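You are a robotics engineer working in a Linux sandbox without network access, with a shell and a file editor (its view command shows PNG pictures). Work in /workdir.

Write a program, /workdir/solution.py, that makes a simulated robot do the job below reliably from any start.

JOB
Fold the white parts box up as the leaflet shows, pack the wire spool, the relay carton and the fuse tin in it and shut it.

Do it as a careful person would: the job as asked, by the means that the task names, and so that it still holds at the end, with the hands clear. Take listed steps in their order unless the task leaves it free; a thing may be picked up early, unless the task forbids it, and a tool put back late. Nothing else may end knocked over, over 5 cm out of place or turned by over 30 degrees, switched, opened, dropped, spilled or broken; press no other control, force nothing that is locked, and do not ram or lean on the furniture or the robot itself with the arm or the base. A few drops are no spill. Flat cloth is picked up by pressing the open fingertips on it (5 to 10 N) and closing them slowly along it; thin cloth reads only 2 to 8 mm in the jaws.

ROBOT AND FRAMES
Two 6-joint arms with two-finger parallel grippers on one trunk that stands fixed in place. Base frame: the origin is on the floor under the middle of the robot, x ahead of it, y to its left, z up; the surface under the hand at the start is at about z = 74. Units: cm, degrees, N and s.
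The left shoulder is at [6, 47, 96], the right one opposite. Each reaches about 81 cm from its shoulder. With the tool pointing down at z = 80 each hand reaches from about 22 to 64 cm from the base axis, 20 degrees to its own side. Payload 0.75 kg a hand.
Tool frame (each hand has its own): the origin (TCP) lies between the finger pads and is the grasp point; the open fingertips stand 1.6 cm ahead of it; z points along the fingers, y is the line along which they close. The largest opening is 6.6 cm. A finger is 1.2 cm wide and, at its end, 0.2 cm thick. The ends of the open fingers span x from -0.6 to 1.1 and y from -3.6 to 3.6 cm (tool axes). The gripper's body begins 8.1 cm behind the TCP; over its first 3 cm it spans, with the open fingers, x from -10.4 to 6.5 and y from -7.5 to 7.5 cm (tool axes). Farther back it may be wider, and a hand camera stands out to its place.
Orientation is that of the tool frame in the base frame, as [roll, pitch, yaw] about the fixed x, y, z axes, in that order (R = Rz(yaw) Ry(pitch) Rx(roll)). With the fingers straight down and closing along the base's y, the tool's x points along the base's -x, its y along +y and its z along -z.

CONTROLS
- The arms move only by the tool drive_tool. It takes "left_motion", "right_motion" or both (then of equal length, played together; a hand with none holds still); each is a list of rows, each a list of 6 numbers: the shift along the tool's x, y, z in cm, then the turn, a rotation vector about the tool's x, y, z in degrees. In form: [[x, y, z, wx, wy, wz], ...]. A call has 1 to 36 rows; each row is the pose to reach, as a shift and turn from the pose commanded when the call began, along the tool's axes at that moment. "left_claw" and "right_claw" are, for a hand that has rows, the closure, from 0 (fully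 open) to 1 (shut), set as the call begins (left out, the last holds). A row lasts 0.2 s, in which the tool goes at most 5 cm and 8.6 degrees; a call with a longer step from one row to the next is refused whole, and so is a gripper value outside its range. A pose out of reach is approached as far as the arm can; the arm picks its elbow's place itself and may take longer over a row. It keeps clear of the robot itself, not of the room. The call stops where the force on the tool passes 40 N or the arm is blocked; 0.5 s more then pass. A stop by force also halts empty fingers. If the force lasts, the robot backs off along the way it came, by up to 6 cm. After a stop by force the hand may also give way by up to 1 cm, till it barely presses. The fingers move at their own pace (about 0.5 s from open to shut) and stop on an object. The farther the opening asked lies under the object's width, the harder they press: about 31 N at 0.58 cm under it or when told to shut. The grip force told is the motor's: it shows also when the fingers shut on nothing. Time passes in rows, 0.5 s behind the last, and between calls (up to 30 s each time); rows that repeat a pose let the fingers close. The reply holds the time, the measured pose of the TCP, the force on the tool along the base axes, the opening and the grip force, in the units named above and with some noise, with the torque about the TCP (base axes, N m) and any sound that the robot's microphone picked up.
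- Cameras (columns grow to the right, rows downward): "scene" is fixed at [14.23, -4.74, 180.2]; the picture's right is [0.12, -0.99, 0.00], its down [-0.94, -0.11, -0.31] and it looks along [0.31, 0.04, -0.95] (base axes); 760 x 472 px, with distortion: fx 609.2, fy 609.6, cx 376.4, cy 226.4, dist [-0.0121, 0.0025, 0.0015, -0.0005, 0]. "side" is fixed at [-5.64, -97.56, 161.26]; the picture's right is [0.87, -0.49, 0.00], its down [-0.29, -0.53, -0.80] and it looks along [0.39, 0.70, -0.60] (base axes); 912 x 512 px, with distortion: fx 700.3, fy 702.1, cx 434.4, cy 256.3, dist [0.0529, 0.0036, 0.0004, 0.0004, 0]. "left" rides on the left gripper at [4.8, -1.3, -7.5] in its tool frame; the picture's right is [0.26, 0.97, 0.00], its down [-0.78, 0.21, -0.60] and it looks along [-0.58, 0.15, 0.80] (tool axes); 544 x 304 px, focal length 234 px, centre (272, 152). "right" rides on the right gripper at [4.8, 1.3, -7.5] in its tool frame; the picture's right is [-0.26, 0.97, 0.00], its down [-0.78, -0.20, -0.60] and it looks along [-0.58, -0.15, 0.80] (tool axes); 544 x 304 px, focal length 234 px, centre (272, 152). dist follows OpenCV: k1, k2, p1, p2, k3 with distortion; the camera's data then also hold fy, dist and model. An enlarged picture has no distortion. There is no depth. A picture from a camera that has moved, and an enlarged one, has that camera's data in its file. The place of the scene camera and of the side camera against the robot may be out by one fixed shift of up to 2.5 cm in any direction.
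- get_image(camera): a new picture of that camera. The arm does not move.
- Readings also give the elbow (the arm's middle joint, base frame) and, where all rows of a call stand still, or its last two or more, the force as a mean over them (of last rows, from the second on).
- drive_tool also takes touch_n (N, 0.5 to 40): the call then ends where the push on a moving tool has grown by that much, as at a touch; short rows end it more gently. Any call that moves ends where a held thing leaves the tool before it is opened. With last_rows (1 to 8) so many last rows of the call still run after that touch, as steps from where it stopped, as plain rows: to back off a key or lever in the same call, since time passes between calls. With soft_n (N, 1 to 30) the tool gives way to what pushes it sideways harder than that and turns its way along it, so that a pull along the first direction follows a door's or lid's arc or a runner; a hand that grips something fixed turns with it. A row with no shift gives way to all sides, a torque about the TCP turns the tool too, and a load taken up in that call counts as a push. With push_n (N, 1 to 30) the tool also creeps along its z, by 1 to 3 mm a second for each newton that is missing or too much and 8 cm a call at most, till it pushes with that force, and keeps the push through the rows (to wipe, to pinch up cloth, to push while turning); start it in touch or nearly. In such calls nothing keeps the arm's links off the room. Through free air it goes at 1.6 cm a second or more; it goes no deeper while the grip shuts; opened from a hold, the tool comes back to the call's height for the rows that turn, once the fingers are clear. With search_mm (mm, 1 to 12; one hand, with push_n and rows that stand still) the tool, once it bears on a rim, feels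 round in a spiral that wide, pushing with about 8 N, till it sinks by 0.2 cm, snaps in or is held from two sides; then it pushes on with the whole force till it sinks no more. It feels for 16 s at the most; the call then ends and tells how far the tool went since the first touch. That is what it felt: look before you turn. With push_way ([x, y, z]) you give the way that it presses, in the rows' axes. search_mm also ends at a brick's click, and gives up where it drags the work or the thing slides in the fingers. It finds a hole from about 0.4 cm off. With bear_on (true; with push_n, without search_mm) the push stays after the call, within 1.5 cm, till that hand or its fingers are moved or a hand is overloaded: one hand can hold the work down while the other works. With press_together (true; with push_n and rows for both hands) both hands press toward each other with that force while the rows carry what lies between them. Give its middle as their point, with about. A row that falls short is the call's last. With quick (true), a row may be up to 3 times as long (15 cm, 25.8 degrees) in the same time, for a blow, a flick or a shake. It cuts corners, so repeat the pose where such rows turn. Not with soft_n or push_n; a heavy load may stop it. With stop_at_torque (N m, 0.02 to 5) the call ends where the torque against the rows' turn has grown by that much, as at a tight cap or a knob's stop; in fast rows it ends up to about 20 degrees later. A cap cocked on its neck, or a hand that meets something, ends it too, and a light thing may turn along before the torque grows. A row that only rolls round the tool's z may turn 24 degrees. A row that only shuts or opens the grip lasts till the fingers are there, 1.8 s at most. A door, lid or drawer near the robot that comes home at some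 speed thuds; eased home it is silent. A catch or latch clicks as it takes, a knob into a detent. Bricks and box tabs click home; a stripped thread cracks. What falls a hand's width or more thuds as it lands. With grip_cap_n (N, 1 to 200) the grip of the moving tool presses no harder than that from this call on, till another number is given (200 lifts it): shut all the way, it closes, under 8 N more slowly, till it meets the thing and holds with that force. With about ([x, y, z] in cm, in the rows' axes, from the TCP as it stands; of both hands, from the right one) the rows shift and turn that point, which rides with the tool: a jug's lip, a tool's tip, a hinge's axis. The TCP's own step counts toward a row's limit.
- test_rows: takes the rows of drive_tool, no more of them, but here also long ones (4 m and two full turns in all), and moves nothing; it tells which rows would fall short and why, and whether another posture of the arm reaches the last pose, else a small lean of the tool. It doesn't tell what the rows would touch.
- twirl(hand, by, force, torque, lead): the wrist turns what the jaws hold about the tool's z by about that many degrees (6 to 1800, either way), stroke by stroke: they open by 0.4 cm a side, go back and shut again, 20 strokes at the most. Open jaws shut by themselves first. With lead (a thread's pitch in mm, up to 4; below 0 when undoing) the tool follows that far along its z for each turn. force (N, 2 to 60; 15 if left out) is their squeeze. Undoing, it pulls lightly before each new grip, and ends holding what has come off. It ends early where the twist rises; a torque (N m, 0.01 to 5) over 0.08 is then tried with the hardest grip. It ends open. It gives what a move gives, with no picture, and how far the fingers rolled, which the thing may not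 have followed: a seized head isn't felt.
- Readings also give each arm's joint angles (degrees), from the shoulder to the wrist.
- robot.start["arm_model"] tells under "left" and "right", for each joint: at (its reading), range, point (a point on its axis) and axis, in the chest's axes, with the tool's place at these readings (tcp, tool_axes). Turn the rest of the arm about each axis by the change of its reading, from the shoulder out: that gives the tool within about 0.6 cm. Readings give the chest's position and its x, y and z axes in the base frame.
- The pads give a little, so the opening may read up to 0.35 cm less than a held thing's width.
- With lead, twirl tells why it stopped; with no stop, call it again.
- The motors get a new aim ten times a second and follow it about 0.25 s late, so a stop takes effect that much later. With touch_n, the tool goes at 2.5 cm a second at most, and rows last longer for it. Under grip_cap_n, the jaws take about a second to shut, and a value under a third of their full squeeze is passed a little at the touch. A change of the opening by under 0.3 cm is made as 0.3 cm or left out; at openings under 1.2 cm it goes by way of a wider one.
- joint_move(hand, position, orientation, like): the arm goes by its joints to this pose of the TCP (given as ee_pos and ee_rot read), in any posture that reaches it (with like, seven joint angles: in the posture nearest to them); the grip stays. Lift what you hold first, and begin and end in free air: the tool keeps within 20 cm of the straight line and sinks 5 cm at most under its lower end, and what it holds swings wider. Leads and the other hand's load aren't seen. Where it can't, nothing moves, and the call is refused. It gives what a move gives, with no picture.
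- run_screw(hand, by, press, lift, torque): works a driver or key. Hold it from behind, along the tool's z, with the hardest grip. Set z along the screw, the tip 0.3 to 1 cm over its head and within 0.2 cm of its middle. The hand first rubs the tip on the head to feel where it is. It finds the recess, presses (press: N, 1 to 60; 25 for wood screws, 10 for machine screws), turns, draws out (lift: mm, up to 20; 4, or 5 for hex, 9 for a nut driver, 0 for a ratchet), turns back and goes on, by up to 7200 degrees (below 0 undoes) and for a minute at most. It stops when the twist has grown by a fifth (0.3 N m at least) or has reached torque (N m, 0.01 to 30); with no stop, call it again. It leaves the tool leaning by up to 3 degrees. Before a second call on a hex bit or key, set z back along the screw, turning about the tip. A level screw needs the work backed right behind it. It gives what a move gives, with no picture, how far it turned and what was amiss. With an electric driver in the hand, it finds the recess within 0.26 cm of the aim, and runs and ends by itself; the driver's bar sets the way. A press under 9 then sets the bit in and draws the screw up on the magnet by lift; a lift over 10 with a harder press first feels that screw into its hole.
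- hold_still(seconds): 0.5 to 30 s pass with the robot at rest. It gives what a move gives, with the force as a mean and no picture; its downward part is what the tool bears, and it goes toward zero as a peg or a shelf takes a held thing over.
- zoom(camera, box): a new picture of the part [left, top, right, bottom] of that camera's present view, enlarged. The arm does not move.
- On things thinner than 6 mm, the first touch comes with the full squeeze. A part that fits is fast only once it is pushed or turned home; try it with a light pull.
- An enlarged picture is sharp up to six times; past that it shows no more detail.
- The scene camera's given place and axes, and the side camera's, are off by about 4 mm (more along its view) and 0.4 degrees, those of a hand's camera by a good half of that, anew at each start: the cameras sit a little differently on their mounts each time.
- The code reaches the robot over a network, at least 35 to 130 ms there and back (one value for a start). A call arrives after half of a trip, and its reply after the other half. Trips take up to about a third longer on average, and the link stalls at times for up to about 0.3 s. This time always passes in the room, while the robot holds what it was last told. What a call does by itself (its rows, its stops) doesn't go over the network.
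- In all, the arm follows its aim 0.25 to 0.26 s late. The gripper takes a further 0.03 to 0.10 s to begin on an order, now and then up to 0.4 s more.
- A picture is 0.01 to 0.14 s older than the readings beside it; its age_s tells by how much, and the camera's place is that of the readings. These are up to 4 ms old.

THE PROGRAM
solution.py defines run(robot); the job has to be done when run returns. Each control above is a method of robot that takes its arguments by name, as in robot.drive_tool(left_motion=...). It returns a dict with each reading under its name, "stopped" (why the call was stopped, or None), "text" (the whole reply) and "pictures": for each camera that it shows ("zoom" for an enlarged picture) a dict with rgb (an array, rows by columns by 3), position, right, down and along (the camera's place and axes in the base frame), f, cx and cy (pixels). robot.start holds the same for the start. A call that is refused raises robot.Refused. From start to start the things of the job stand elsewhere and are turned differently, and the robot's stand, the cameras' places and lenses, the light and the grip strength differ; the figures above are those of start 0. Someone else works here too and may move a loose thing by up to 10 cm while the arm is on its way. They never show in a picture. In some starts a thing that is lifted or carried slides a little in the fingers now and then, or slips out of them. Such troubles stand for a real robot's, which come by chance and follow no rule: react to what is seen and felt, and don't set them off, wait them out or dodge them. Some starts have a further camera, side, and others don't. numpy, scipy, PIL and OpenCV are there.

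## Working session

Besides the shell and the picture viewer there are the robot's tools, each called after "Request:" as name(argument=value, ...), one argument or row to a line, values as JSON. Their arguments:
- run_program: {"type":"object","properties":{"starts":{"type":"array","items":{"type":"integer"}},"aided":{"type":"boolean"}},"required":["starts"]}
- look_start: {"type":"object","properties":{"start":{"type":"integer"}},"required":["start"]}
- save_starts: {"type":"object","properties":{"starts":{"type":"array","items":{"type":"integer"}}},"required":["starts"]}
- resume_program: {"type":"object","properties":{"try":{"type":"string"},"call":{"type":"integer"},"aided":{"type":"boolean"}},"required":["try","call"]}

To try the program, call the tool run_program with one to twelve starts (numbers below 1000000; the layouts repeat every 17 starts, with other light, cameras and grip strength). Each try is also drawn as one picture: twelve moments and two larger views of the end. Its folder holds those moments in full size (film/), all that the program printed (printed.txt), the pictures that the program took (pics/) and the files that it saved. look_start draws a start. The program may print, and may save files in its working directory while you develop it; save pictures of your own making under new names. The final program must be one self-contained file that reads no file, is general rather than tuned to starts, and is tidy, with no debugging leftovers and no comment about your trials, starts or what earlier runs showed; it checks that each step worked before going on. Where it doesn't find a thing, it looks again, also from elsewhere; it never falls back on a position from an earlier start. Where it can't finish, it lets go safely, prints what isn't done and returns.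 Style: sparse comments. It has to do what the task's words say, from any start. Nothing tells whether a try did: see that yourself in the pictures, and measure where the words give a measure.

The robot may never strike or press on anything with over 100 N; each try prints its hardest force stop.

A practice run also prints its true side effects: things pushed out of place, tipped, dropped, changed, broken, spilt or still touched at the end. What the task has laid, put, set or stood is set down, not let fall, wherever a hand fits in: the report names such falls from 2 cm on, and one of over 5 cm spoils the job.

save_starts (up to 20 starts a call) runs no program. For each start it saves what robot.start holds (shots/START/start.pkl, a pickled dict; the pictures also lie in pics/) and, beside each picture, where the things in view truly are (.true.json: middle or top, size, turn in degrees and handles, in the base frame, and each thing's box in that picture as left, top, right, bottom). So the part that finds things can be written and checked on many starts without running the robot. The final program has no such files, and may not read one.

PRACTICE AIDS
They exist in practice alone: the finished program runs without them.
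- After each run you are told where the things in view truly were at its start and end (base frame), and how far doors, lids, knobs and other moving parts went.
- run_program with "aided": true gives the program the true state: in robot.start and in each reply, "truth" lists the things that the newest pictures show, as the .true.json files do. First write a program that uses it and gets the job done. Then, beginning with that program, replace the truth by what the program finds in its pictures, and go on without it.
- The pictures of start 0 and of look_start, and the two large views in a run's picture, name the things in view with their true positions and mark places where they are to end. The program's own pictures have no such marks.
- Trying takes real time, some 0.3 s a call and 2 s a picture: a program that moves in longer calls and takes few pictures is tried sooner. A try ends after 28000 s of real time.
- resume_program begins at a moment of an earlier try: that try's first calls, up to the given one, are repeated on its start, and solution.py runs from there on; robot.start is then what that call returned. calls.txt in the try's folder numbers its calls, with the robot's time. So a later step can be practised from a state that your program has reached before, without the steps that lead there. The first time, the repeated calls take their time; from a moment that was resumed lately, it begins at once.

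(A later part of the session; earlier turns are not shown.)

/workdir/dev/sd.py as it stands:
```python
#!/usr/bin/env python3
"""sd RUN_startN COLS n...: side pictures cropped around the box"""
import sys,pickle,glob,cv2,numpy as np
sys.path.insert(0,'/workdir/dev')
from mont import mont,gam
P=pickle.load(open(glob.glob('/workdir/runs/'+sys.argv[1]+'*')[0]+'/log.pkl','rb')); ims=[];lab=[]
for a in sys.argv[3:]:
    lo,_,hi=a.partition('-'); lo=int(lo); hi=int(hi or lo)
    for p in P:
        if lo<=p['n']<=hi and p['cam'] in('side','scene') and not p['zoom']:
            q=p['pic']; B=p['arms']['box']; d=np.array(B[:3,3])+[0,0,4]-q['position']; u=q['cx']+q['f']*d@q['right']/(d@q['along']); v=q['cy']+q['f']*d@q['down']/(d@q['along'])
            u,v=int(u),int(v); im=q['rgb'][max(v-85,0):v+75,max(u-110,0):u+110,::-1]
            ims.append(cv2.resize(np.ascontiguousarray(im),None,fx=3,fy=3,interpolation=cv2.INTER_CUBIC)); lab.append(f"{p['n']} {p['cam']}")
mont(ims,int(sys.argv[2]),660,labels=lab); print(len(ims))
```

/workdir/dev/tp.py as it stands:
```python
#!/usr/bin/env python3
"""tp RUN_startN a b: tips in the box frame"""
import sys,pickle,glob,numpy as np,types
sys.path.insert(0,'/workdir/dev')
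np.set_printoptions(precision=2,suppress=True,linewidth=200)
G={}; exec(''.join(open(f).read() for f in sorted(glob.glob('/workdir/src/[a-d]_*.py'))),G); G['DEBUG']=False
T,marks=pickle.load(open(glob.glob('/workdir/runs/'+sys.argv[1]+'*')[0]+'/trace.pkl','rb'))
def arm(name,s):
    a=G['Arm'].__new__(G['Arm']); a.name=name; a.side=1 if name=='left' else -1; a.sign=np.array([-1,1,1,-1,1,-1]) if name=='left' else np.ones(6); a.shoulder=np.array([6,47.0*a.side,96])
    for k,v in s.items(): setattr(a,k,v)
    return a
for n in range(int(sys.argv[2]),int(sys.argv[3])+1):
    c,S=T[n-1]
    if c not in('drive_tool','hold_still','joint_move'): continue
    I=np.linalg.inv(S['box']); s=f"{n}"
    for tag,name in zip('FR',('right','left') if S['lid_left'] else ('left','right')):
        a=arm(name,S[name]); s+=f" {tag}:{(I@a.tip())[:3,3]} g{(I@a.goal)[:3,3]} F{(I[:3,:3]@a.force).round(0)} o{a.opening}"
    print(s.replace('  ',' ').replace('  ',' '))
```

Request:
run_program(
  starts=[17,20,21,22,23,24,25,26],
  aided=true,
)

```text
start 17: the program ran to its end; ended at 1289 s after 514 calls; force stops 2, the hardest at 58 N; side effects: none; picture: runs/055_start17/film.png
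truly, at the start (base frame, cm): white parts box middle [47.7, 7.3, 74.1], turned 158.0 degrees; wire spool middle [60.3, 39.2, 74.9], turned 27.0 degrees; white parts box inside top [47.6, 7.1, 74.3], turned 158.0 degrees; relay carton middle [25.0, -30.1, 74.9], turned -153.0 degrees; fuse tin middle [49.5, -42.2, 74.8], turned 130.0 degrees; white parts box right side middle [37.2, 11.6, 74.1], turned to -0.0 degrees (shut 90.0, open 0.0); white parts box right front ear middle [41.1, 21.1, 74.1], turned to -0.0 degrees (shut 90.0, open 0.0); white parts box front wall middle [51.6, 16.9, 74.1], turned to -0.0 degrees (shut 90.0, open 0.0); white parts box right back ear middle [33.3, 2.1, 74.1], turned to 0.0 degrees (shut 90.0, open 0.0); white parts box wall top middle [52.7, 19.6, 74.1], turned to -0.0 degrees (shut 90.0, open 0.0); white parts box inner wall middle [53.8, 22.3, 74.1], turned to -0.0 degrees (shut 90.0, open 0.0); white parts box back wall middle [43.7, -2.2, 74.1], turned to -0.0 degrees (shut 90.0, open 0.0); white parts box left side middle [58.1, 3.0, 74.1], turned to -0.0 degrees (shut 90.0, open 0.0); white parts box left front ear middle [62.0, 12.5, 74.1], turned to -0.0 degrees (shut 90.0, open 0.0); white parts box right lid wing middle [30.4, -7.7, 74.1], turned to 0.0 degrees (shut 90.0, open 0.0); white parts box lid middle [40.0, -11.3, 74.1], turned to 0.0 degrees (shut 90.0, open 0.0)
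truly, at the end (base frame, cm): white parts box middle [37.0, -2.6, 74.1], turned -178.0 degrees; relay carton middle [39.9, -0.3, 75.2], turned 93.0 degrees; fuse tin middle [33.1, -0.8, 75.1], turned 92.0 degrees
truly, parts that move: white parts box right side turns from 90 (shut) to 0 (open) degrees: -0 at the start, -0 to 148.8 on the way, 89.3 at the end; white parts box right front ear turns from 90 (shut) to 0 (open) degrees: -0 at the start, -36.5 to 147.4 on the way, 89.6 at the end; white parts box front wall turns from 90 (shut) to 0 (open) degrees: -0 at the start, -0.3 to 90.6 on the way, 89.5 at the end; white parts box right back ear turns from 90 (shut) to 0 (open) degrees: 0 at the start, -36.5 to 152.6 on the way, 89.5 at the end; white parts box wall top turns from 90 (shut) to 0 (open) degrees: -0 at the start, -0 to 87.7 on the way, 84.5 at the end; white parts box inner wall turns from 90 (shut) to 0 (open) degrees: -0 at the start, -0 to 125.6 on the way, 94.7 at the end; white parts box back wall turns from 90 (shut) to 0 (open) degrees: -0 at the start, -1.1 to 90.5 on the way, 87.7 at the end; white parts box left side turns from 90 (shut) to 0 (open) degrees: -0 at the start, -0 to 143.2 on the way, 89.3 at the end
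Trying again: the move was stopped: stopped in row 6 (right hand): the force on the tool passed its limit at 58 N (the readings are from after the stop); the commanded pose is now the measured one.
Trying again: the move was stopped: stopped in row 6 (right hand): the force on the tool passed its limit at 45 N (the readings are from after the stop); the commanded pose is now the measured one.
Trying again: the relay carton was not grasped well.

start 20: the program ran to its end; ended at 1152 s after 488 calls; force stops 1, the hardest at 43 N; side effects: none; picture: runs/055_start20/film.png
truly, at the start (base frame, cm): white parts box middle [46.5, 7.3, 74.1], turned 170.0 degrees; wire spool middle [26.8, 26.4, 74.9], turned -37.0 degrees; white parts box inside top [46.5, 7.1, 74.3], turned 170.0 degrees; relay carton middle [26.6, -33.4, 74.9], turned 44.0 degrees; fuse tin middle [44.4, -33.8, 74.8], turned 91.0 degrees; white parts box right front ear middle [37.2, 19.3, 74.1], turned to -0.0 degrees (shut 90.0, open 0.0); white parts box right side middle [35.4, 9.3, 74.1], turned to -0.0 degrees (shut 90.0, open 0.0); white parts box front wall middle [48.3, 17.5, 74.1], turned to -0.0 degrees (shut 90.0, open 0.0); white parts box wall top middle [48.8, 20.4, 74.1], turned to -0.0 degrees (shut 90.0, open 0.0); white parts box inner wall middle [49.3, 23.3, 74.1], turned to -0.0 degrees (shut 90.0, open 0.0); white parts box lid flap middle [41.5, -21.7, 74.1], turned to 0.0 degrees (shut 90.0, open 0.0); white parts box right back ear middle [33.6, -0.9, 74.1], turned to 0.0 degrees (shut 90.0, open 0.0); white parts box right lid wing middle [32.9, -11.1, 74.1], turned to 0.0 degrees (shut 90.0, open 0.0); white parts box lid middle [43.1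, -12.5, 74.1], turned to 0.0 degrees (shut 90.0, open 0.0); white parts box back wall middle [44.8, -2.9, 74.1], turned to -0.0 degrees (shut 90.0, open 0.0); white parts box left front ear middle [59.4, 15.5, 74.1], turned to -0.0 degrees (shut 90.0, open 0.0)
truly, at the end (base frame, cm): white parts box middle [37.9, -2.2, 74.1], turned -178.0 degrees; relay carton middle [40.5, 0.0, 75.2], turned 94.0 degrees; fuse tin middle [34.1, -0.2, 75.1], turned 97.0 degrees
truly, parts that move: white parts box right front ear turns from 90 (shut) to 0 (open) degrees: -0 at the start, -31.8 to 147.6 on the way, 89.6 at the end; white parts box right side turns from 90 (shut) to 0 (open) degrees: -0 at the start, -0 to 147.7 on the way, 89.3 at the end; white parts box front wall turns from 90 (shut) to 0 (open) degrees: -0 at the start, -0.3 to 90.5 on the way, 89.5 at the end; white parts box wall top turns from 90 (shut) to 0 (open) degrees: -0 at the start, -0 to 89.3 on the way, 85.3 at the end; white parts box inner wall turns from 90 (shut) to 0 (open) degrees: -0 at the start, -0 to 126.3 on the way, 93.9 at the end; white parts box lid flap turns from 90 (shut) to 0 (open) degrees: 0 at the start, -29.3 to 111.7 on the way, 87.5 at the end; white parts box right back ear turns from 90 (shut) to 0 (open) degrees: 0 at the start, -31.7 to 147 on the way, 89.4 at the end; white parts box right lid wing turns from 90 (shut) to 0 (open) degrees: 0 at the start, 0 to 164.1 on the way, 97.9 at the end
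Trying again: the move was stopped: stopped in row 1 (right hand): the force on the tool passed its limit at 43 N (the readings are from after the stop); the commanded pose is now the measured one.

start 21: the program ran to its end; ended at 1156 s after 493 calls; force stops 0; side effects: none; picture: runs/055_start21/film.png
truly, at the start (base frame, cm): white parts box middle [42.5, 4.4, 74.1], turned -22.0 degrees; wire spool middle [30.6, 35.7, 74.9], turned -29.0 degrees; white parts box inside top [42.6, 4.5, 74.3], turned -22.0 degrees; relay carton middle [54.7, -31.4, 74.9], turned 170.0 degrees; fuse tin middle [42.1, -27.3, 74.8], turned 91.0 degrees; white parts box inner wall middle [36.5, -10.7, 74.1], turned to -0.0 degrees (shut 90.0, open 0.0); white parts box wall top middle [37.6, -8.0, 74.1], turned to -0.0 degrees (shut 90.0, open 0.0); white parts box front wall middle [38.7, -5.2, 74.1], turned to -0.0 degrees (shut 90.0, open 0.0); white parts box right front ear middle [49.2, -9.3, 74.1], turned to -0.0 degrees (shut 90.0, open 0.0); white parts box left front ear middle [28.2, -1.0, 74.1], turned to -0.0 degrees (shut 90.0, open 0.0); white parts box right side middle [53.0, 0.2, 74.1], turned to -0.0 degrees (shut 90.0, open 0.0); white parts box left side middle [32.0, 8.5, 74.1], turned to -0.0 degrees (shut 90.0, open 0.0); white parts box left back ear middle [35.7, 18.1, 74.1], turned to 0.0 degrees (shut 90.0, open 0.0); white parts box back wall middle [46.3, 14.0, 74.1], turned to -0.0 degrees (shut 90.0, open 0.0); white parts box left lid wing middle [40.5, 27.2, 74.1], turned to 0.0 degrees (shut 90.0, open 0.0); white parts box right back ear middle [56.8, 9.8, 74.1], turned to 0.0 degrees (shut 90.0, open 0.0)
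truly, at the end (base frame, cm): white parts box middle [37.9, 2.4, 74.1], turned -2.0 degrees; relay carton middle [41.0, 4.8, 75.2], turned 91.0 degrees
truly, parts that move: white parts box inner wall turns from 90 (shut) to 0 (open) degrees: -0 at the start, -0 to 124.9 on the way, 93.7 at the end; white parts box wall top turns from 90 (shut) to 0 (open) degrees: -0 at the start, -0 to 89.2 on the way, 85.5 at the end; white parts box front wall turns from 90 (shut) to 0 (open) degrees: -0 at the start, -0.3 to 90.6 on the way, 89.5 at the end; white parts box right front ear turns from 90 (shut) to 0 (open) degrees: -0 at the start, -15.8 to 148 on the way, 89.6 at the end; white parts box left front ear turns from 90 (shut) to 0 (open) degrees: -0 at the start, -27.9 to 147.5 on the way, 89.6 at the end; white parts box right side turns from 90 (shut) to 0 (open) degrees: -0 at the start, -0 to 142.1 on the way, 89.3 at the end; white parts box left side turns from 90 (shut) to 0 (open) degrees: -0 at the start, -0 to 146.9 on the way, 89.7 at the end; white parts box left back ear turns from 90 (shut) to 0 (open) degrees: 0 at the start, -27.9 to 147.4 on the way, 89.5 at the end
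Trying again: the fuse tin was not grasped well.

start 22: the program ran to its end; ended at 1119 s after 475 calls; force stops 0; side effects: none; picture: runs/055_start22/film.png
truly, at the start (base frame, cm): white parts box middle [43.4, 15.7, 74.1], turned -157.0 degrees; wire spool middle [50.7, 42.8, 74.9], turned 169.0 degrees; white parts box inside top [43.4, 15.5, 74.3], turned -157.0 degrees; relay carton middle [50.8, -29.6, 74.9], turned 57.0 degrees; fuse tin middle [65.4, -20.6, 74.8], turned -118.0 degrees; white parts box front wall middle [39.3, 25.2, 74.1], turned to -0.0 degrees (shut 90.0, open 0.0); white parts box right side middle [33.0, 11.2, 74.1], turned to -0.0 degrees (shut 90.0, open 0.0); white parts box right front ear middle [29.0, 20.6, 74.1], turned to -0.0 degrees (shut 90.0, open 0.0); white parts box wall top middle [38.1, 27.9, 74.1], turned to -0.0 degrees (shut 90.0, open 0.0); white parts box inner wall middle [37.0, 30.6, 74.1], turned to -0.0 degrees (shut 90.0, open 0.0); white parts box right lid wing middle [42.0, -7.2, 74.1], turned to 0.0 degrees (shut 90.0, open 0.0); white parts box back wall middle [47.4, 6.2, 74.1], turned to -0.0 degrees (shut 90.0, open 0.0); white parts box right back ear middle [37.0, 1.8, 74.1], turned to 0.0 degrees (shut 90.0, open 0.0); white parts box left side middle [53.8, 20.1, 74.1], turned to -0.0 degrees (shut 90.0, open 0.0); white parts box left front ear middle [49.7, 29.5, 74.1], turned to -0.0 degrees (shut 90.0, open 0.0); white parts box left back ear middle [57.8, 10.7, 74.1], turned to 0.0 degrees (shut 90.0, open 0.0)
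truly, at the end (base frame, cm): white parts box middle [37.0, -2.7, 74.1], turned -178.0 degrees; relay carton middle [40.1, -0.7, 75.2], turned -87.0 degrees; fuse tin middle [33.5, -0.9, 75.1], turned 89.0 degrees
truly, parts that move: white parts box front wall turns from 90 (shut) to 0 (open) degrees: -0 at the start, -0.2 to 90.5 on the way, 89.5 at the end; white parts box right side turns from 90 (shut) to 0 (open) degrees: -0 at the start, -0 to 147 on the way, 89.7 at the end; white parts box right front ear turns from 90 (shut) to 0 (open) degrees: -0 at the start, -28.6 to 147.9 on the way, 89.6 at the end; white parts box wall top turns from 90 (shut) to 0 (open) degrees: -0 at the start, -0 to 89.4 on the way, 85.8 at the end; white parts box inner wall turns from 90 (shut) to 0 (open) degrees: -0 at the start, -0 to 125 on the way, 93.4 at the end; white parts box right lid wing turns from 90 (shut) to 0 (open) degrees: 0 at the start, 0 to 160.3 on the way, 95.5 at the end; white parts box back wall turns from 90 (shut) to 0 (open) degrees: -0 at the start, -1 to 90.5 on the way, 87.8 at the end; white parts box right back ear turns from 90 (shut) to 0 (open) degrees: 0 at the start, -28.5 to 150 on the way, 89.5 at the end

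start 23: the program ran to its end; ended at 1119 s after 468 calls; force stops 0; side effects: none; picture: runs/055_start23/film.png
truly, at the start (base frame, cm): white parts box middle [41.3, 2.3, 74.1], turned -164.0 degrees; wire spool middle [48.2, 32.7, 74.9], turned 70.0 degrees; white parts box inside top [41.4, 2.2, 74.3], turned -164.0 degrees; relay carton middle [33.4, -30.1, 74.9], turned -161.0 degrees; fuse tin middle [32.7, -38.5, 74.8], turned -175.0 degrees; white parts box right lid wing middle [37.0, -20.1, 74.1], turned to 0.0 degrees (shut 90.0, open 0.0); white parts box lid flap middle [49.3, -26.0, 74.1], turned to 0.0 degrees (shut 90.0, open 0.0); white parts box front wall middle [38.5, 12.3, 74.1], turned to -0.0 degrees (shut 90.0, open 0.0); white parts box lid middle [46.8, -17.0, 74.1], turned to 0.0 degrees (shut 90.0, open 0.0); white parts box right front ear middle [27.6, 9.1, 74.1], turned to -0.0 degrees (shut 90.0, open 0.0); white parts box wall top middle [37.7, 15.1, 74.1], turned to -0.0 degrees (shut 90.0, open 0.0); white parts box right side middle [30.4, -0.7, 74.1], turned to -0.0 degrees (shut 90.0, open 0.0); white parts box inner wall middle [36.9, 18.0, 74.1], turned to -0.0 degrees (shut 90.0, open 0.0); white parts box right back ear middle [33.2, -10.6, 74.1], turned to 0.0 degrees (shut 90.0, open 0.0); white parts box back wall middle [44.1, -7.6, 74.1], turned to -0.0 degrees (shut 90.0, open 0.0); white parts box left front ear middle [49.4, 15.3, 74.1], turned to -0.0 degrees (shut 90.0, open 0.0)
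truly, at the end (base frame, cm): white parts box middle [37.7, -2.9, 74.1], turned -177.0 degrees; relay carton middle [40.6, -0.4, 75.2], turned 101.0 degrees; fuse tin middle [34.4, -1.0, 75.1], turned 93.0 degrees
truly, parts that move: white parts box right lid wing turns from 90 (shut) to 0 (open) degrees: 0 at the start, 0 to 163.8 on the way, 98 at the end; white parts box lid flap turns from 90 (shut) to 0 (open) degrees: 0 at the start, -28.9 to 112.1 on the way, 88.1 at the end; white parts box front wall turns from 90 (shut) to 0 (open) degrees: -0 at the start, -0.3 to 90.6 on the way, 89.5 at the end; white parts box lid turns from 90 (shut) to 0 (open) degrees: 0 at the start, -3.6 to 92.1 on the way, 92.1 at the end; white parts box right front ear turns from 90 (shut) to 0 (open) degrees: -0 at the start, -27.9 to 147.7 on the way, 89.6 at the end; white parts box wall top turns from 90 (shut) to 0 (open) degrees: -0 at the start, -0 to 87.7 on the way, 85 at the end; white parts box right side turns from 90 (shut) to 0 (open) degrees: -0 at the start, -0 to 146.9 on the way, 89.4 at the end; white parts box inner wall turns from 90 (shut) to 0 (open) degrees: -0 at the start, -0 to 124.9 on the way, 94.2 at the end

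start 24: the program ran to its end; ended at 1034 s after 433 calls; force stops 0; side effects: none; picture: runs/055_start24/film.png
truly, at the start (base frame, cm): white parts box middle [46.0, -1.4, 74.1], turned 172.0 degrees; wire spool middle [38.2, 43.4, 74.9], turned 162.0 degrees; white parts box inside top [45.9, -1.6, 74.3], turned 172.0 degrees; relay carton middle [58.8, -34.5, 74.9], turned 71.0 degrees; fuse tin middle [65.6, -20.0, 74.8], turned 46.0 degrees; white parts box right front ear middle [36.2, 10.3, 74.1], turned to -0.0 degrees (shut 90.0, open 0.0); white parts box inner wall middle [48.3, 14.7, 74.1], turned to -0.0 degrees (shut 90.0, open 0.0); white parts box wall top middle [47.9, 11.7, 74.1], turned to -0.0 degrees (shut 90.0, open 0.0); white parts box front wall middle [47.4, 8.8, 74.1], turned to -0.0 degrees (shut 90.0, open 0.0); white parts box right side middle [34.8, 0.2, 74.1], turned to -0.0 degrees (shut 90.0, open 0.0); white parts box right back ear middle [33.3, -10.0, 74.1], turned to 0.0 degrees (shut 90.0, open 0.0); white parts box right lid wing middle [32.9, -20.2, 74.1], turned to 0.0 degrees (shut 90.0, open 0.0); white parts box back wall middle [44.5, -11.7, 74.1], turned to -0.0 degrees (shut 90.0, open 0.0); white parts box lid middle [43.1, -21.4, 74.1], turned to 0.0 degrees (shut 90.0, open 0.0); white parts box left front ear middle [58.6, 7.1, 74.1], turned to -0.0 degrees (shut 90.0, open 0.0); white parts box lid flap middle [41.8, -30.6, 74.1], turned to 0.0 degrees (shut 90.0, open 0.0)
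truly, at the end (base frame, cm): white parts box middle [38.2, -2.4, 74.1], turned -178.0 degrees; relay carton middle [41.3, -0.3, 75.2], turned 99.0 degrees; fuse tin middle [34.5, -0.4, 75.1], turned 93.0 degrees
truly, parts that move: white parts box right front ear turns from 90 (shut) to 0 (open) degrees: -0 at the start, -31 to 148 on the way, 89.6 at the end; white parts box inner wall turns from 90 (shut) to 0 (open) degrees: -0 at the start, -0 to 125.5 on the way, 94.9 at the end; white parts box wall top turns from 90 (shut) to 0 (open) degrees: -0 at the start, -0 to 87.7 on the way, 84.3 at the end; white parts box front wall turns from 90 (shut) to 0 (open) degrees: -0 at the start, -0.2 to 90.5 on the way, 89.5 at the end; white parts box right side turns from 90 (shut) to 0 (open) degrees: -0 at the start, -0 to 147.6 on the way, 89.4 at the end; white parts box right back ear turns from 90 (shut) to 0 (open) degrees: 0 at the start, -30.9 to 150.6 on the way, 89.6 at the end; white parts box right lid wing turns from 90 (shut) to 0 (open) degrees: 0 at the start, -0.1 to 164.8 on the way, 98.7 at the end; white parts box back wall turns from 90 (shut) to 0 (open) degrees: -0 at the start, -1.1 to 90.5 on the way, 88.2 at the end

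start 25: the program ran to its end; ended at 1189 s after 495 calls; force stops 0; side effects: none; picture: runs/055_start25/film.png
truly, at the start (base frame, cm): white parts box middle [38.9, 2.6, 74.1], turned -152.0 degrees; wire spool middle [32.5, 34.1, 74.9], turned 35.0 degrees; white parts box inside top [39.0, 2.4, 74.3], turned -152.0 degrees; relay carton middle [34.8, -32.6, 74.9], turned -77.0 degrees; fuse tin middle [46.2, -38.2, 74.8], turned -31.0 degrees; white parts box right lid wing middle [39.6, -20.3, 74.1], turned to 0.0 degrees (shut 90.0, open 0.0); white parts box right back ear middle [33.8, -11.8, 74.1], turned to 0.0 degrees (shut 90.0, open 0.0); white parts box lid middle [48.4, -15.1, 74.1], turned to 0.0 degrees (shut 90.0, open 0.0); white parts box back wall middle [43.8, -6.5, 74.1], turned to -0.0 degrees (shut 90.0, open 0.0); white parts box lid flap middle [52.8, -23.4, 74.1], turned to 0.0 degrees (shut 90.0, open 0.0); white parts box right front ear middle [24.1, 6.3, 74.1], turned to -0.0 degrees (shut 90.0, open 0.0); white parts box right side middle [28.9, -2.8, 74.1], turned to -0.0 degrees (shut 90.0, open 0.0); white parts box front wall middle [34.0, 11.7, 74.1], turned to -0.0 degrees (shut 90.0, open 0.0); white parts box wall top middle [32.6, 14.3, 74.1], turned to -0.0 degrees (shut 90.0, open 0.0); white parts box inner wall middle [31.2, 16.9, 74.1], turned to -0.0 degrees (shut 90.0, open 0.0); white parts box left lid wing middle [57.6, -10.6, 74.1], turned to 0.0 degrees (shut 90.0, open 0.0)
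truly, at the end (base frame, cm): white parts box middle [36.6, -1.0, 74.1], turned -178.0 degrees; relay carton middle [39.5, 1.6, 75.2], turned 92.0 degrees; fuse tin middle [32.8, 1.1, 75.1], turned -88.0 degrees
truly, parts that move: white parts box right lid wing turns from 90 (shut) to 0 (open) degrees: 0 at the start, 0 to 165 on the way, 98.8 at the end; white parts box right back ear turns from 90 (shut) to 0 (open) degrees: 0 at the start, -31.8 to 150.5 on the way, 89.6 at the end; white parts box lid turns from 90 (shut) to 0 (open) degrees: 0 at the start, -1.1 to 89.7 on the way, 89.7 at the end; white parts box back wall turns from 90 (shut) to 0 (open) degrees: -0 at the start, -1.2 to 90.5 on the way, 89.9 at the end; white parts box lid flap turns from 90 (shut) to 0 (open) degrees: 0 at the start, -31.4 to 111.5 on the way, 90.4 at the end; white parts box right front ear turns from 90 (shut) to 0 (open) degrees: -0 at the start, -31.8 to 147.6 on the way, 89.6 at the end; white parts box right side turns from 90 (shut) to 0 (open) degrees: -0 at the start, -0 to 147.7 on the way, 89.2 at the end; white parts box front wall turns from 90 (shut) to 0 (open) degrees: -0 at the start, -0.3 to 90.6 on the way, 89.5 at the end
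Trying again: the back ear is folded by only 78 degrees.

start 26: the program ran to its end; ended at 1120 s after 469 calls; force stops 0; side effects: none; picture: runs/055_start26/film.png
truly, at the start (base frame, cm): white parts box middle [44.6, 11.5, 74.1], turned 165.0 degrees; wire spool middle [34.0, 36.5, 74.9], turned -87.0 degrees; white parts box inside top [44.5, 11.3, 74.3], turned 165.0 degrees; relay carton middle [38.7, -32.1, 74.9], turned 45.0 degrees; fuse tin middle [52.6, -30.0, 74.8], turned 52.0 degrees; white parts box lid middle [39.4, -7.9, 74.1], turned to 0.0 degrees (shut 90.0, open 0.0); white parts box right lid wing middle [29.4, -5.6, 74.1], turned to 0.0 degrees (shut 90.0, open 0.0); white parts box lid flap middle [36.9, -17.0, 74.1], turned to 0.0 degrees (shut 90.0, open 0.0); white parts box right side middle [33.6, 14.4, 74.1], turned to -0.0 degrees (shut 90.0, open 0.0); white parts box right back ear middle [31.0, 4.5, 74.1], turned to 0.0 degrees (shut 90.0, open 0.0); white parts box back wall middle [41.9, 1.5, 74.1], turned to -0.0 degrees (shut 90.0, open 0.0); white parts box left lid wing middle [49.1, -10.9, 74.1], turned to 0.0 degrees (shut 90.0, open 0.0); white parts box right front ear middle [36.3, 24.3, 74.1], turned to -0.0 degrees (shut 90.0, open 0.0); white parts box front wall middle [47.3, 21.5, 74.1], turned to -0.0 degrees (shut 90.0, open 0.0); white parts box left back ear middle [52.8, -1.3, 74.1], turned to 0.0 degrees (shut 90.0, open 0.0); white parts box wall top middle [48.0, 24.4, 74.1], turned to -0.0 degrees (shut 90.0, open 0.0)
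truly, at the end (base frame, cm): white parts box middle [37.4, -1.5, 74.1], turned -179.0 degrees; wire spool middle [37.0, -5.1, 75.2], turned -72.0 degrees; white parts box inside top [37.4, -1.7, 74.3], turned -179.0 degrees; relay carton middle [40.0, 0.8, 75.2], turned 92.0 degrees; fuse tin middle [33.9, 0.9, 75.1], turned 89.0 degrees; white parts box lid flap middle [37.6, -15.5, 92.7], turned to 65.0 degrees (shut 90.0, open 0.0); white parts box right lid wing middle [29.7, -13.5, 85.3], turned to 98.4 degrees (shut 90.0, open 0.0); white parts box lid middle [37.6, -15.2, 84.4], turned to 33.7 degrees (shut 90.0, open 0.0); white parts box left lid wing middle [45.5, -13.2, 85.3], turned to 99.3 degrees (shut 90.0, open 0.0)
truly, parts that move: white parts box lid turns from 90 (shut) to 0 (open) degrees: 0 at the start, -1.1 to 73.2 on the way, 33.7 at the end; white parts box right lid wing turns from 90 (shut) to 0 (open) degrees: 0 at the start, 0 to 164.4 on the way, 98.4 at the end; white parts box lid flap turns from 90 (shut) to 0 (open) degrees: 0 at the start, -27.4 to 111.1 on the way, 65 at the end; white parts box right side turns from 90 (shut) to 0 (open) degrees: -0 at the start, -0 to 147.8 on the way, 89.1 at the end; white parts box right back ear turns from 90 (shut) to 0 (open) degrees: 0 at the start, -31.9 to 150.9 on the way, 89.9 at the end; white parts box back wall turns from 90 (shut) to 0 (open) degrees: -0 at the start, -1.1 to 90.5 on the way, 48.3 at the end; white parts box left lid wing turns from 90 (shut) to 0 (open) degrees: 0 at the start, 0 to 166.3 on the way, 99.3 at the end; white parts box right front ear turns from 90 (shut) to 0 (open) degrees: -0 at the start, -32 to 147.8 on the way, 89.6 at the end
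```

```bash
cd /workdir; for d in runs/055_*; do echo "#### $(basename $d)"; grep -E "RETRY|FAILED|BAD|Traceback|^\[18|DONE|None" $d/out.txt | cut -c1-620; done
```

```text
#### 055_start17
[1 making room n49 t101] 56:rela 0.51 d1.1 e1.2 | !! 58 ['stopped in row 6 (right hand): the force on the tool passed its limit at 58 N (the readings are from after the stop); the comman | RETRY 58 the move was stopped: stopped in row 6 (right hand): the force on the tool passed its limit at 58 N (the readings are from after the stop); the commanded pose is now the measured one
67:s1.00 s+0 s-0 fe+0 fe-0 be+0 be-0 fw0 iw0 bw0 lid0 w+0 w-0 flap0 | 72:rela 0.47 d0.8 e0.8 | !! 74 ['stopped in row 6 (right hand): the force on the tool passed its limit at 45 N (the readings are from after the stop); the comman | RETRY 74 the move was stopped: stopped in row 6 (right hand): the force on the tool passed its limit at 45 N (the readings are from after the stop); the commanded pose is now the measured one
[10 wings in n361 t803] 373:s49R4 bw42 lid0 flap48(-4)BAD w-88 | 
[16 relay carton packed n427 t1047] 430:s55R4 | 433:rela 0.68 d1.1 e0.7 | 437 grasped: e[-0.6 -0 1.5] F[ 4 -0 15] op 0.0 | RETRY 437 the relay carton was not grasped well
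[18 lid shut n477 t1166] 478:s62 | 491:s44R12 bw10 lid2 flap65 | 494 closing: be-=90 bw=90 lid=51 w+=99 w-=100 flap=65 e[-0.3 0.2 0.2] F[1 3 2] op 2.98 | 499:s41R12 lid61(52) flap65 | 500 flap pushed: be+=90 bw=87 lid=56 flap=106 e[-0.3 -0.2 -0.1] F[ 2 -5 2] op 3.01 | 502 tucked: lid=79 flap=96 e[-0.3 -0.2 -0.3] F[-0 -2 2] op 3.01 | 505 pressed: lid=91 flap=88 e[-0.1 0.1 -0 ] F[-1 1 2] op 2.98 | 512:s52R4 e0.4 lid92 | 
DONE 512 1285.3
#### 055_start20
[9 back wall up n307 t660] 312:s66 flap-2 | 321:s67 flap12 | !! 326 ['stopped in row 1 (right hand): the force on the tool passed its limit at 43 N (the readings are from after the stop); the comman | RETRY 326 the move was stopped: stopped in row 1 (right hand): the force on the tool passed its limit at 43 N (the readings are from after the stop); the commanded pose is now the measured one
[18 lid shut n451 t1039] 452:s60R4 | 465:s58R4 bw11 lid0 flap65 | 468 closing: be-=90 bw=90 lid=53 w+=98 w-=99 flap=65 e[-0.4 0.3 0.1] F[3 5 3] op 2.99 | 473:s56R4 e0.5 lid53 flap65 | 474 flap pushed: be+=90 bw=86 lid=59 flap=106 e[-0.4 -0.3 -0.1] F[ 2 -5 2] op 3.0 | 476 tucked: lid=78 flap=98 e[-0.3 -0.2 -0.1] F[ 0 -2 1] op 3.0 | 479 pressed: lid=91 flap=89 e[-0.1 0.1 0 ] F[-0 0 3] op 2.99 | 486:s57R4 lid96(92) | 
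DONE 486 1148.0
#### 055_start21
[17 fuse tin packed n424 t995] 425:s64 | 428:fuse 0.45 d0.1 e0.0 | 431 grasped: e[ 0 0.1 -0.2] F[-0 -0 1] op 0.0 | RETRY 431 the fuse tin was not grasped well
[18 lid shut n456 t1057] 457:s66 | 470:s63 bw11 lid-1 flap62 | 473 closing: be-=90 bw=90 lid=53 w+=98 w-=99 flap=64 e[-0.5 0.5 0.1] F[2 2 2] op 3.02 | 478:s57R4 lid53 flap65 | 479 flap pushed: be+=89 bw=86 lid=60 flap=102 e[-0.2 -0.2 0.1] F[ 2 -5 1] op 3.0 | 481 tucked: lid=80 flap=93 e[-0.2 -0.2 -0.1] F[-1 0 1] op 3.0 | 484 pressed: lid=91 flap=89 e[-0.2 0.2 -0.1] F[-0 0 2] op 3.02 | 491:s57R4 lid97(93) | 
DONE 491 1151.8
#### 055_start22
[2 sides up n66 t140] 69:s94 | 73:s98R4 | 76:s94 | 80:s90 | 83:s92 | 87:s93 | 97:s83 s-0 | 106:s85 s-12 | 115:s83 s-28 | 121:s58R4 fe--10 be--35(-7)BAD s-85 | 
[18 lid shut n438 t1019] 439:s66 | 452:s71 bw12 lid0 flap65 | 455 closing: be-=90 bw=90 lid=53 w+=96 w-=98 flap=65 e[-0.4 0.4 0.1] F[1 3 2] op 2.9 | 460:s62 lid53 flap68 | 461 flap pushed: be+=90 bw=86 lid=60 flap=102 e[-0.1 -0.3 -0.1] F[ 2 -6 2] op 3.0 | 463 tucked: lid=80 flap=93 e[ 0.1 -0.3 -0.1] F[-1 -1 1] op 3.0 | 466 pressed: lid=92 flap=87 e[-0.2 0.2 -0.2] F[-1 0 4] op 2.9 | 473:s64 lid87(94) | 
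DONE 473 1117.2
#### 055_start23
[10 wings in n333 t722] 345:s55R4 bw41 lid0 flap85(-4)BAD w-85 | 
[18 lid shut n431 t1012] 432:s65 | 445:s56R4 bw9 lid0 flap68 | 448 closing: be-=90 bw=90 lid=52 w+=98 w-=100 flap=66 e[-0.3 0.4 0 ] F[2 3 3] op 3.0 | 453:s62 lid53 flap68 | 454 flap pushed: be+=90 lid=54 flap=104 e[-0.3 -0.3 -0 ] F[ 2 -5 1] op 3.0 | 456 tucked: bw=89 lid=76 flap=96 e[-0.2 -0.3 -0.2] F[-0 0 1] op 3.0 | 459 pressed: lid=90 flap=90 e[-0.1 0.2 -0.2] F[-0 0 3] op 3.0 | 466:s61 lid93 | 
DONE 466 1116.9
#### 055_start24
[18 lid shut n396 t923] 397:s70 | 410:s49R4 e0.4 bw15 lid0 flap65 | 413 closing: be-=90 bw=90 lid=51 w+=99 w-=98 flap=64 e[-0.3 0 0.2] F[2 3 3] op 2.99 | 418:s59R4 lid49 flap62 | 419 flap pushed: be+=90 bw=89 lid=54 flap=105 e[-0.2 -0.1 -0 ] F[ 3 -5 2] op 2.99 | 421 tucked: lid=77 flap=96 e[ 0 -0.1 0 ] F[-0 -1 1] op 2.99 | 424 pressed: lid=91 flap=88 e[-0 -0.1 -0.1] F[1 1 3] op 2.99 | 431:s55R4 lid88(93) | 
DONE 431 1029.1
#### 055_start25
[8 back ears in n285 t606] 289:s71 be+-15 | 300:s66 be+78(88)BAD | RETRY 300 the back ear is folded by only 78 degrees
310:s73 bw1 lid0 w+0 w-0 flap-2 | 317:s69 be+88 | 328:s67 be+100(90)BAD | 
[9 back wall up n328 t710] 333:s68 flap-2 | 342:s68 flap10(16) | 351:s68 flap22(34)BAD | 356 back up: s-=89 wt=86 iw=94 lid=16 flap=35 e[-0.2 -0.2 0.4] F[2 2 3] op 3.17 | 361:s61 bw49 lid0(4) flap22(35)BAD | 
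[18 lid shut n458 t1081] 459:s65 | 472:s57R4 bw13 lid1 flap58 | 475 closing: be-=90 bw=90 lid=54 w+=99 w-=100 flap=60 e[-0.4 0.3 0.1] F[2 4 2] op 3.0 | 480:s48R4 e0.4 lid50(54) flap55(60) | 481 flap pushed: be+=90 flap=105 e[-0.3 -0.2 -0 ] F[ 2 -4 1] op 3.0 | 483 tucked: lid=76 flap=98 e[-0.2 -0.2 -0.2] F[-0 0 0] op 3.0 | 486 pressed: lid=88 flap=92 e[-0.2 0 0.1] F[-0 -0 3] op 3.0 | 493:s63 lid87 | 
DONE 493 1187.0
#### 055_start26
[18 lid shut n432 t1006] 433:s60R4 | 446:s57R4 bw12 lid-1 flap65 | 449 closing: be-=90 bw=90 lid=52 w+=98 w-=99 flap=65 e[-0.4 0.2 0.1] F[3 3 3] op 3.04 | 454:s53R4 lid52 flap68 | 455 flap pushed: be+=90 bw=87 lid=57 flap=101 e[ 0 -0.2 -0.1] F[ 3 -3 3] op 3.0 | 457 tucked: bw=89 lid=73 flap=95 e[-0.1 -0.3 -0.3] F[-0 -2 2] op 3.0 | 460 pressed: lid=72 e[-0.8 -0.3 1.8] F[ 4 7 18] op 3.09 | 467:s51R4 e0.8 lid86(34)BAD | 
DONE 467 1116.7
```

```bash
cd /workdir; python3 dev/sd.py 055_start26 2 449-461; cp v/m.png v/m1.png; python3 dev/tp.py 055_start26 455 463; echo; python3 dev/tp.py 055_start23 454 462;  dev/m 055_start26 2 660 1.0 452 454 467-469
```

```text
4
455 F:[ 0.04 -5.72 10.4 ] g[-0. -5.52 10.5 ] F[ 3. -3. 3.] o3.0 R:[-0.43 2.22 9.73] g[-0.04 2.22 9.61] F[1. 3. 1.] o3.04
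457 F:[-0.1 -7.23 6.56] g[-0. -6.9 6.82] F[-0. -2. 2.] o3.0 R:[-0.46 1.02 7.83] g[-0. 0.91 7.38] F[3. 5. 6.] o3.07
459 F:[ 0.1 -10.92 9.58] g[ 0. -10.9 9.82] F[-2. 1. -1.] o3.0 R:[-0.44 0.98 7.83] g[-0. 0.91 7.38] F[2. 4. 6.] o3.05
460 F:[ 0.21 -11.03 9.53] g[ 0. -10.9 9.82] F[-2. 1. -1.] o3.0 R:[-0.8 0.36 7.83] g[-0. 0.66 6.02] F[ 4. 7. 18.] o3.09
462 F:[ 0.23 -11.05 9.63] g[ 0. -10.9 9.82] F[-1. 1. -1.] o3.0 R:[-0.82 0.32 7.83] g[-0. 0.66 6.02] F[ 1. 5. 18.] o3.07
463 F:[ 0.23 -11.05 9.64] g[ 0. -10.9 9.82] F[-2. 0. -2.] o3.0 R:[-0.9 0.45 19.57] g[-0.82 0.32 19.83] F[ 0. -0. -2.] o3.04

454 F:[-0.3 -5.84 10.49] g[ 0. -5.52 10.5 ] F[ 2. -5. 1.] o3.0 R:[-0.33 2.27 9.66] g[0.05 2.15 9.61] F[1. 2. 3.] o3.0
456 F:[-0.17 -7.2 6.64] g[-0. -6.9 6.82] F[-0. 0. 1.] o3.0 R:[-0.35 1.21 7.55] g[-0. 0.91 7.38] F[3. 3. 3.] o3.0
458 F:[ 0.07 -10.88 9.6 ] g[ -0. -10.9 9.82] F[-2. 1. -2.] o3.0 R:[-0.35 1.19 7.54] g[-0. 0.91 7.38] F[2. 3. 4.] o3.0
459 F:[ 0.15 -10.95 9.6 ] g[ -0. -10.9 9.82] F[-2. 2. -2.] o3.0 R:[-0.1 0.87 5.83] g[-0. 0.66 6.02] F[-0. 0. 3.] o3.0
461 F:[ 0.16 -11.03 9.68] g[ -0. -10.9 9.82] F[-1. 1. -1.] o3.0 R:[0.03 0.87 5.71] g[-0. 0.66 6.02] F[0. 1. 2.] o3.0
462 F:[ 0.16 -11.04 9.69] g[ -0. -10.9 9.82] F[-2. 0. -1.] o3.0 R:[ 0.04 0.85 17.59] g[ 0.03 0.87 17.71] F[ 0. 1. -2.] o3.0
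5
```

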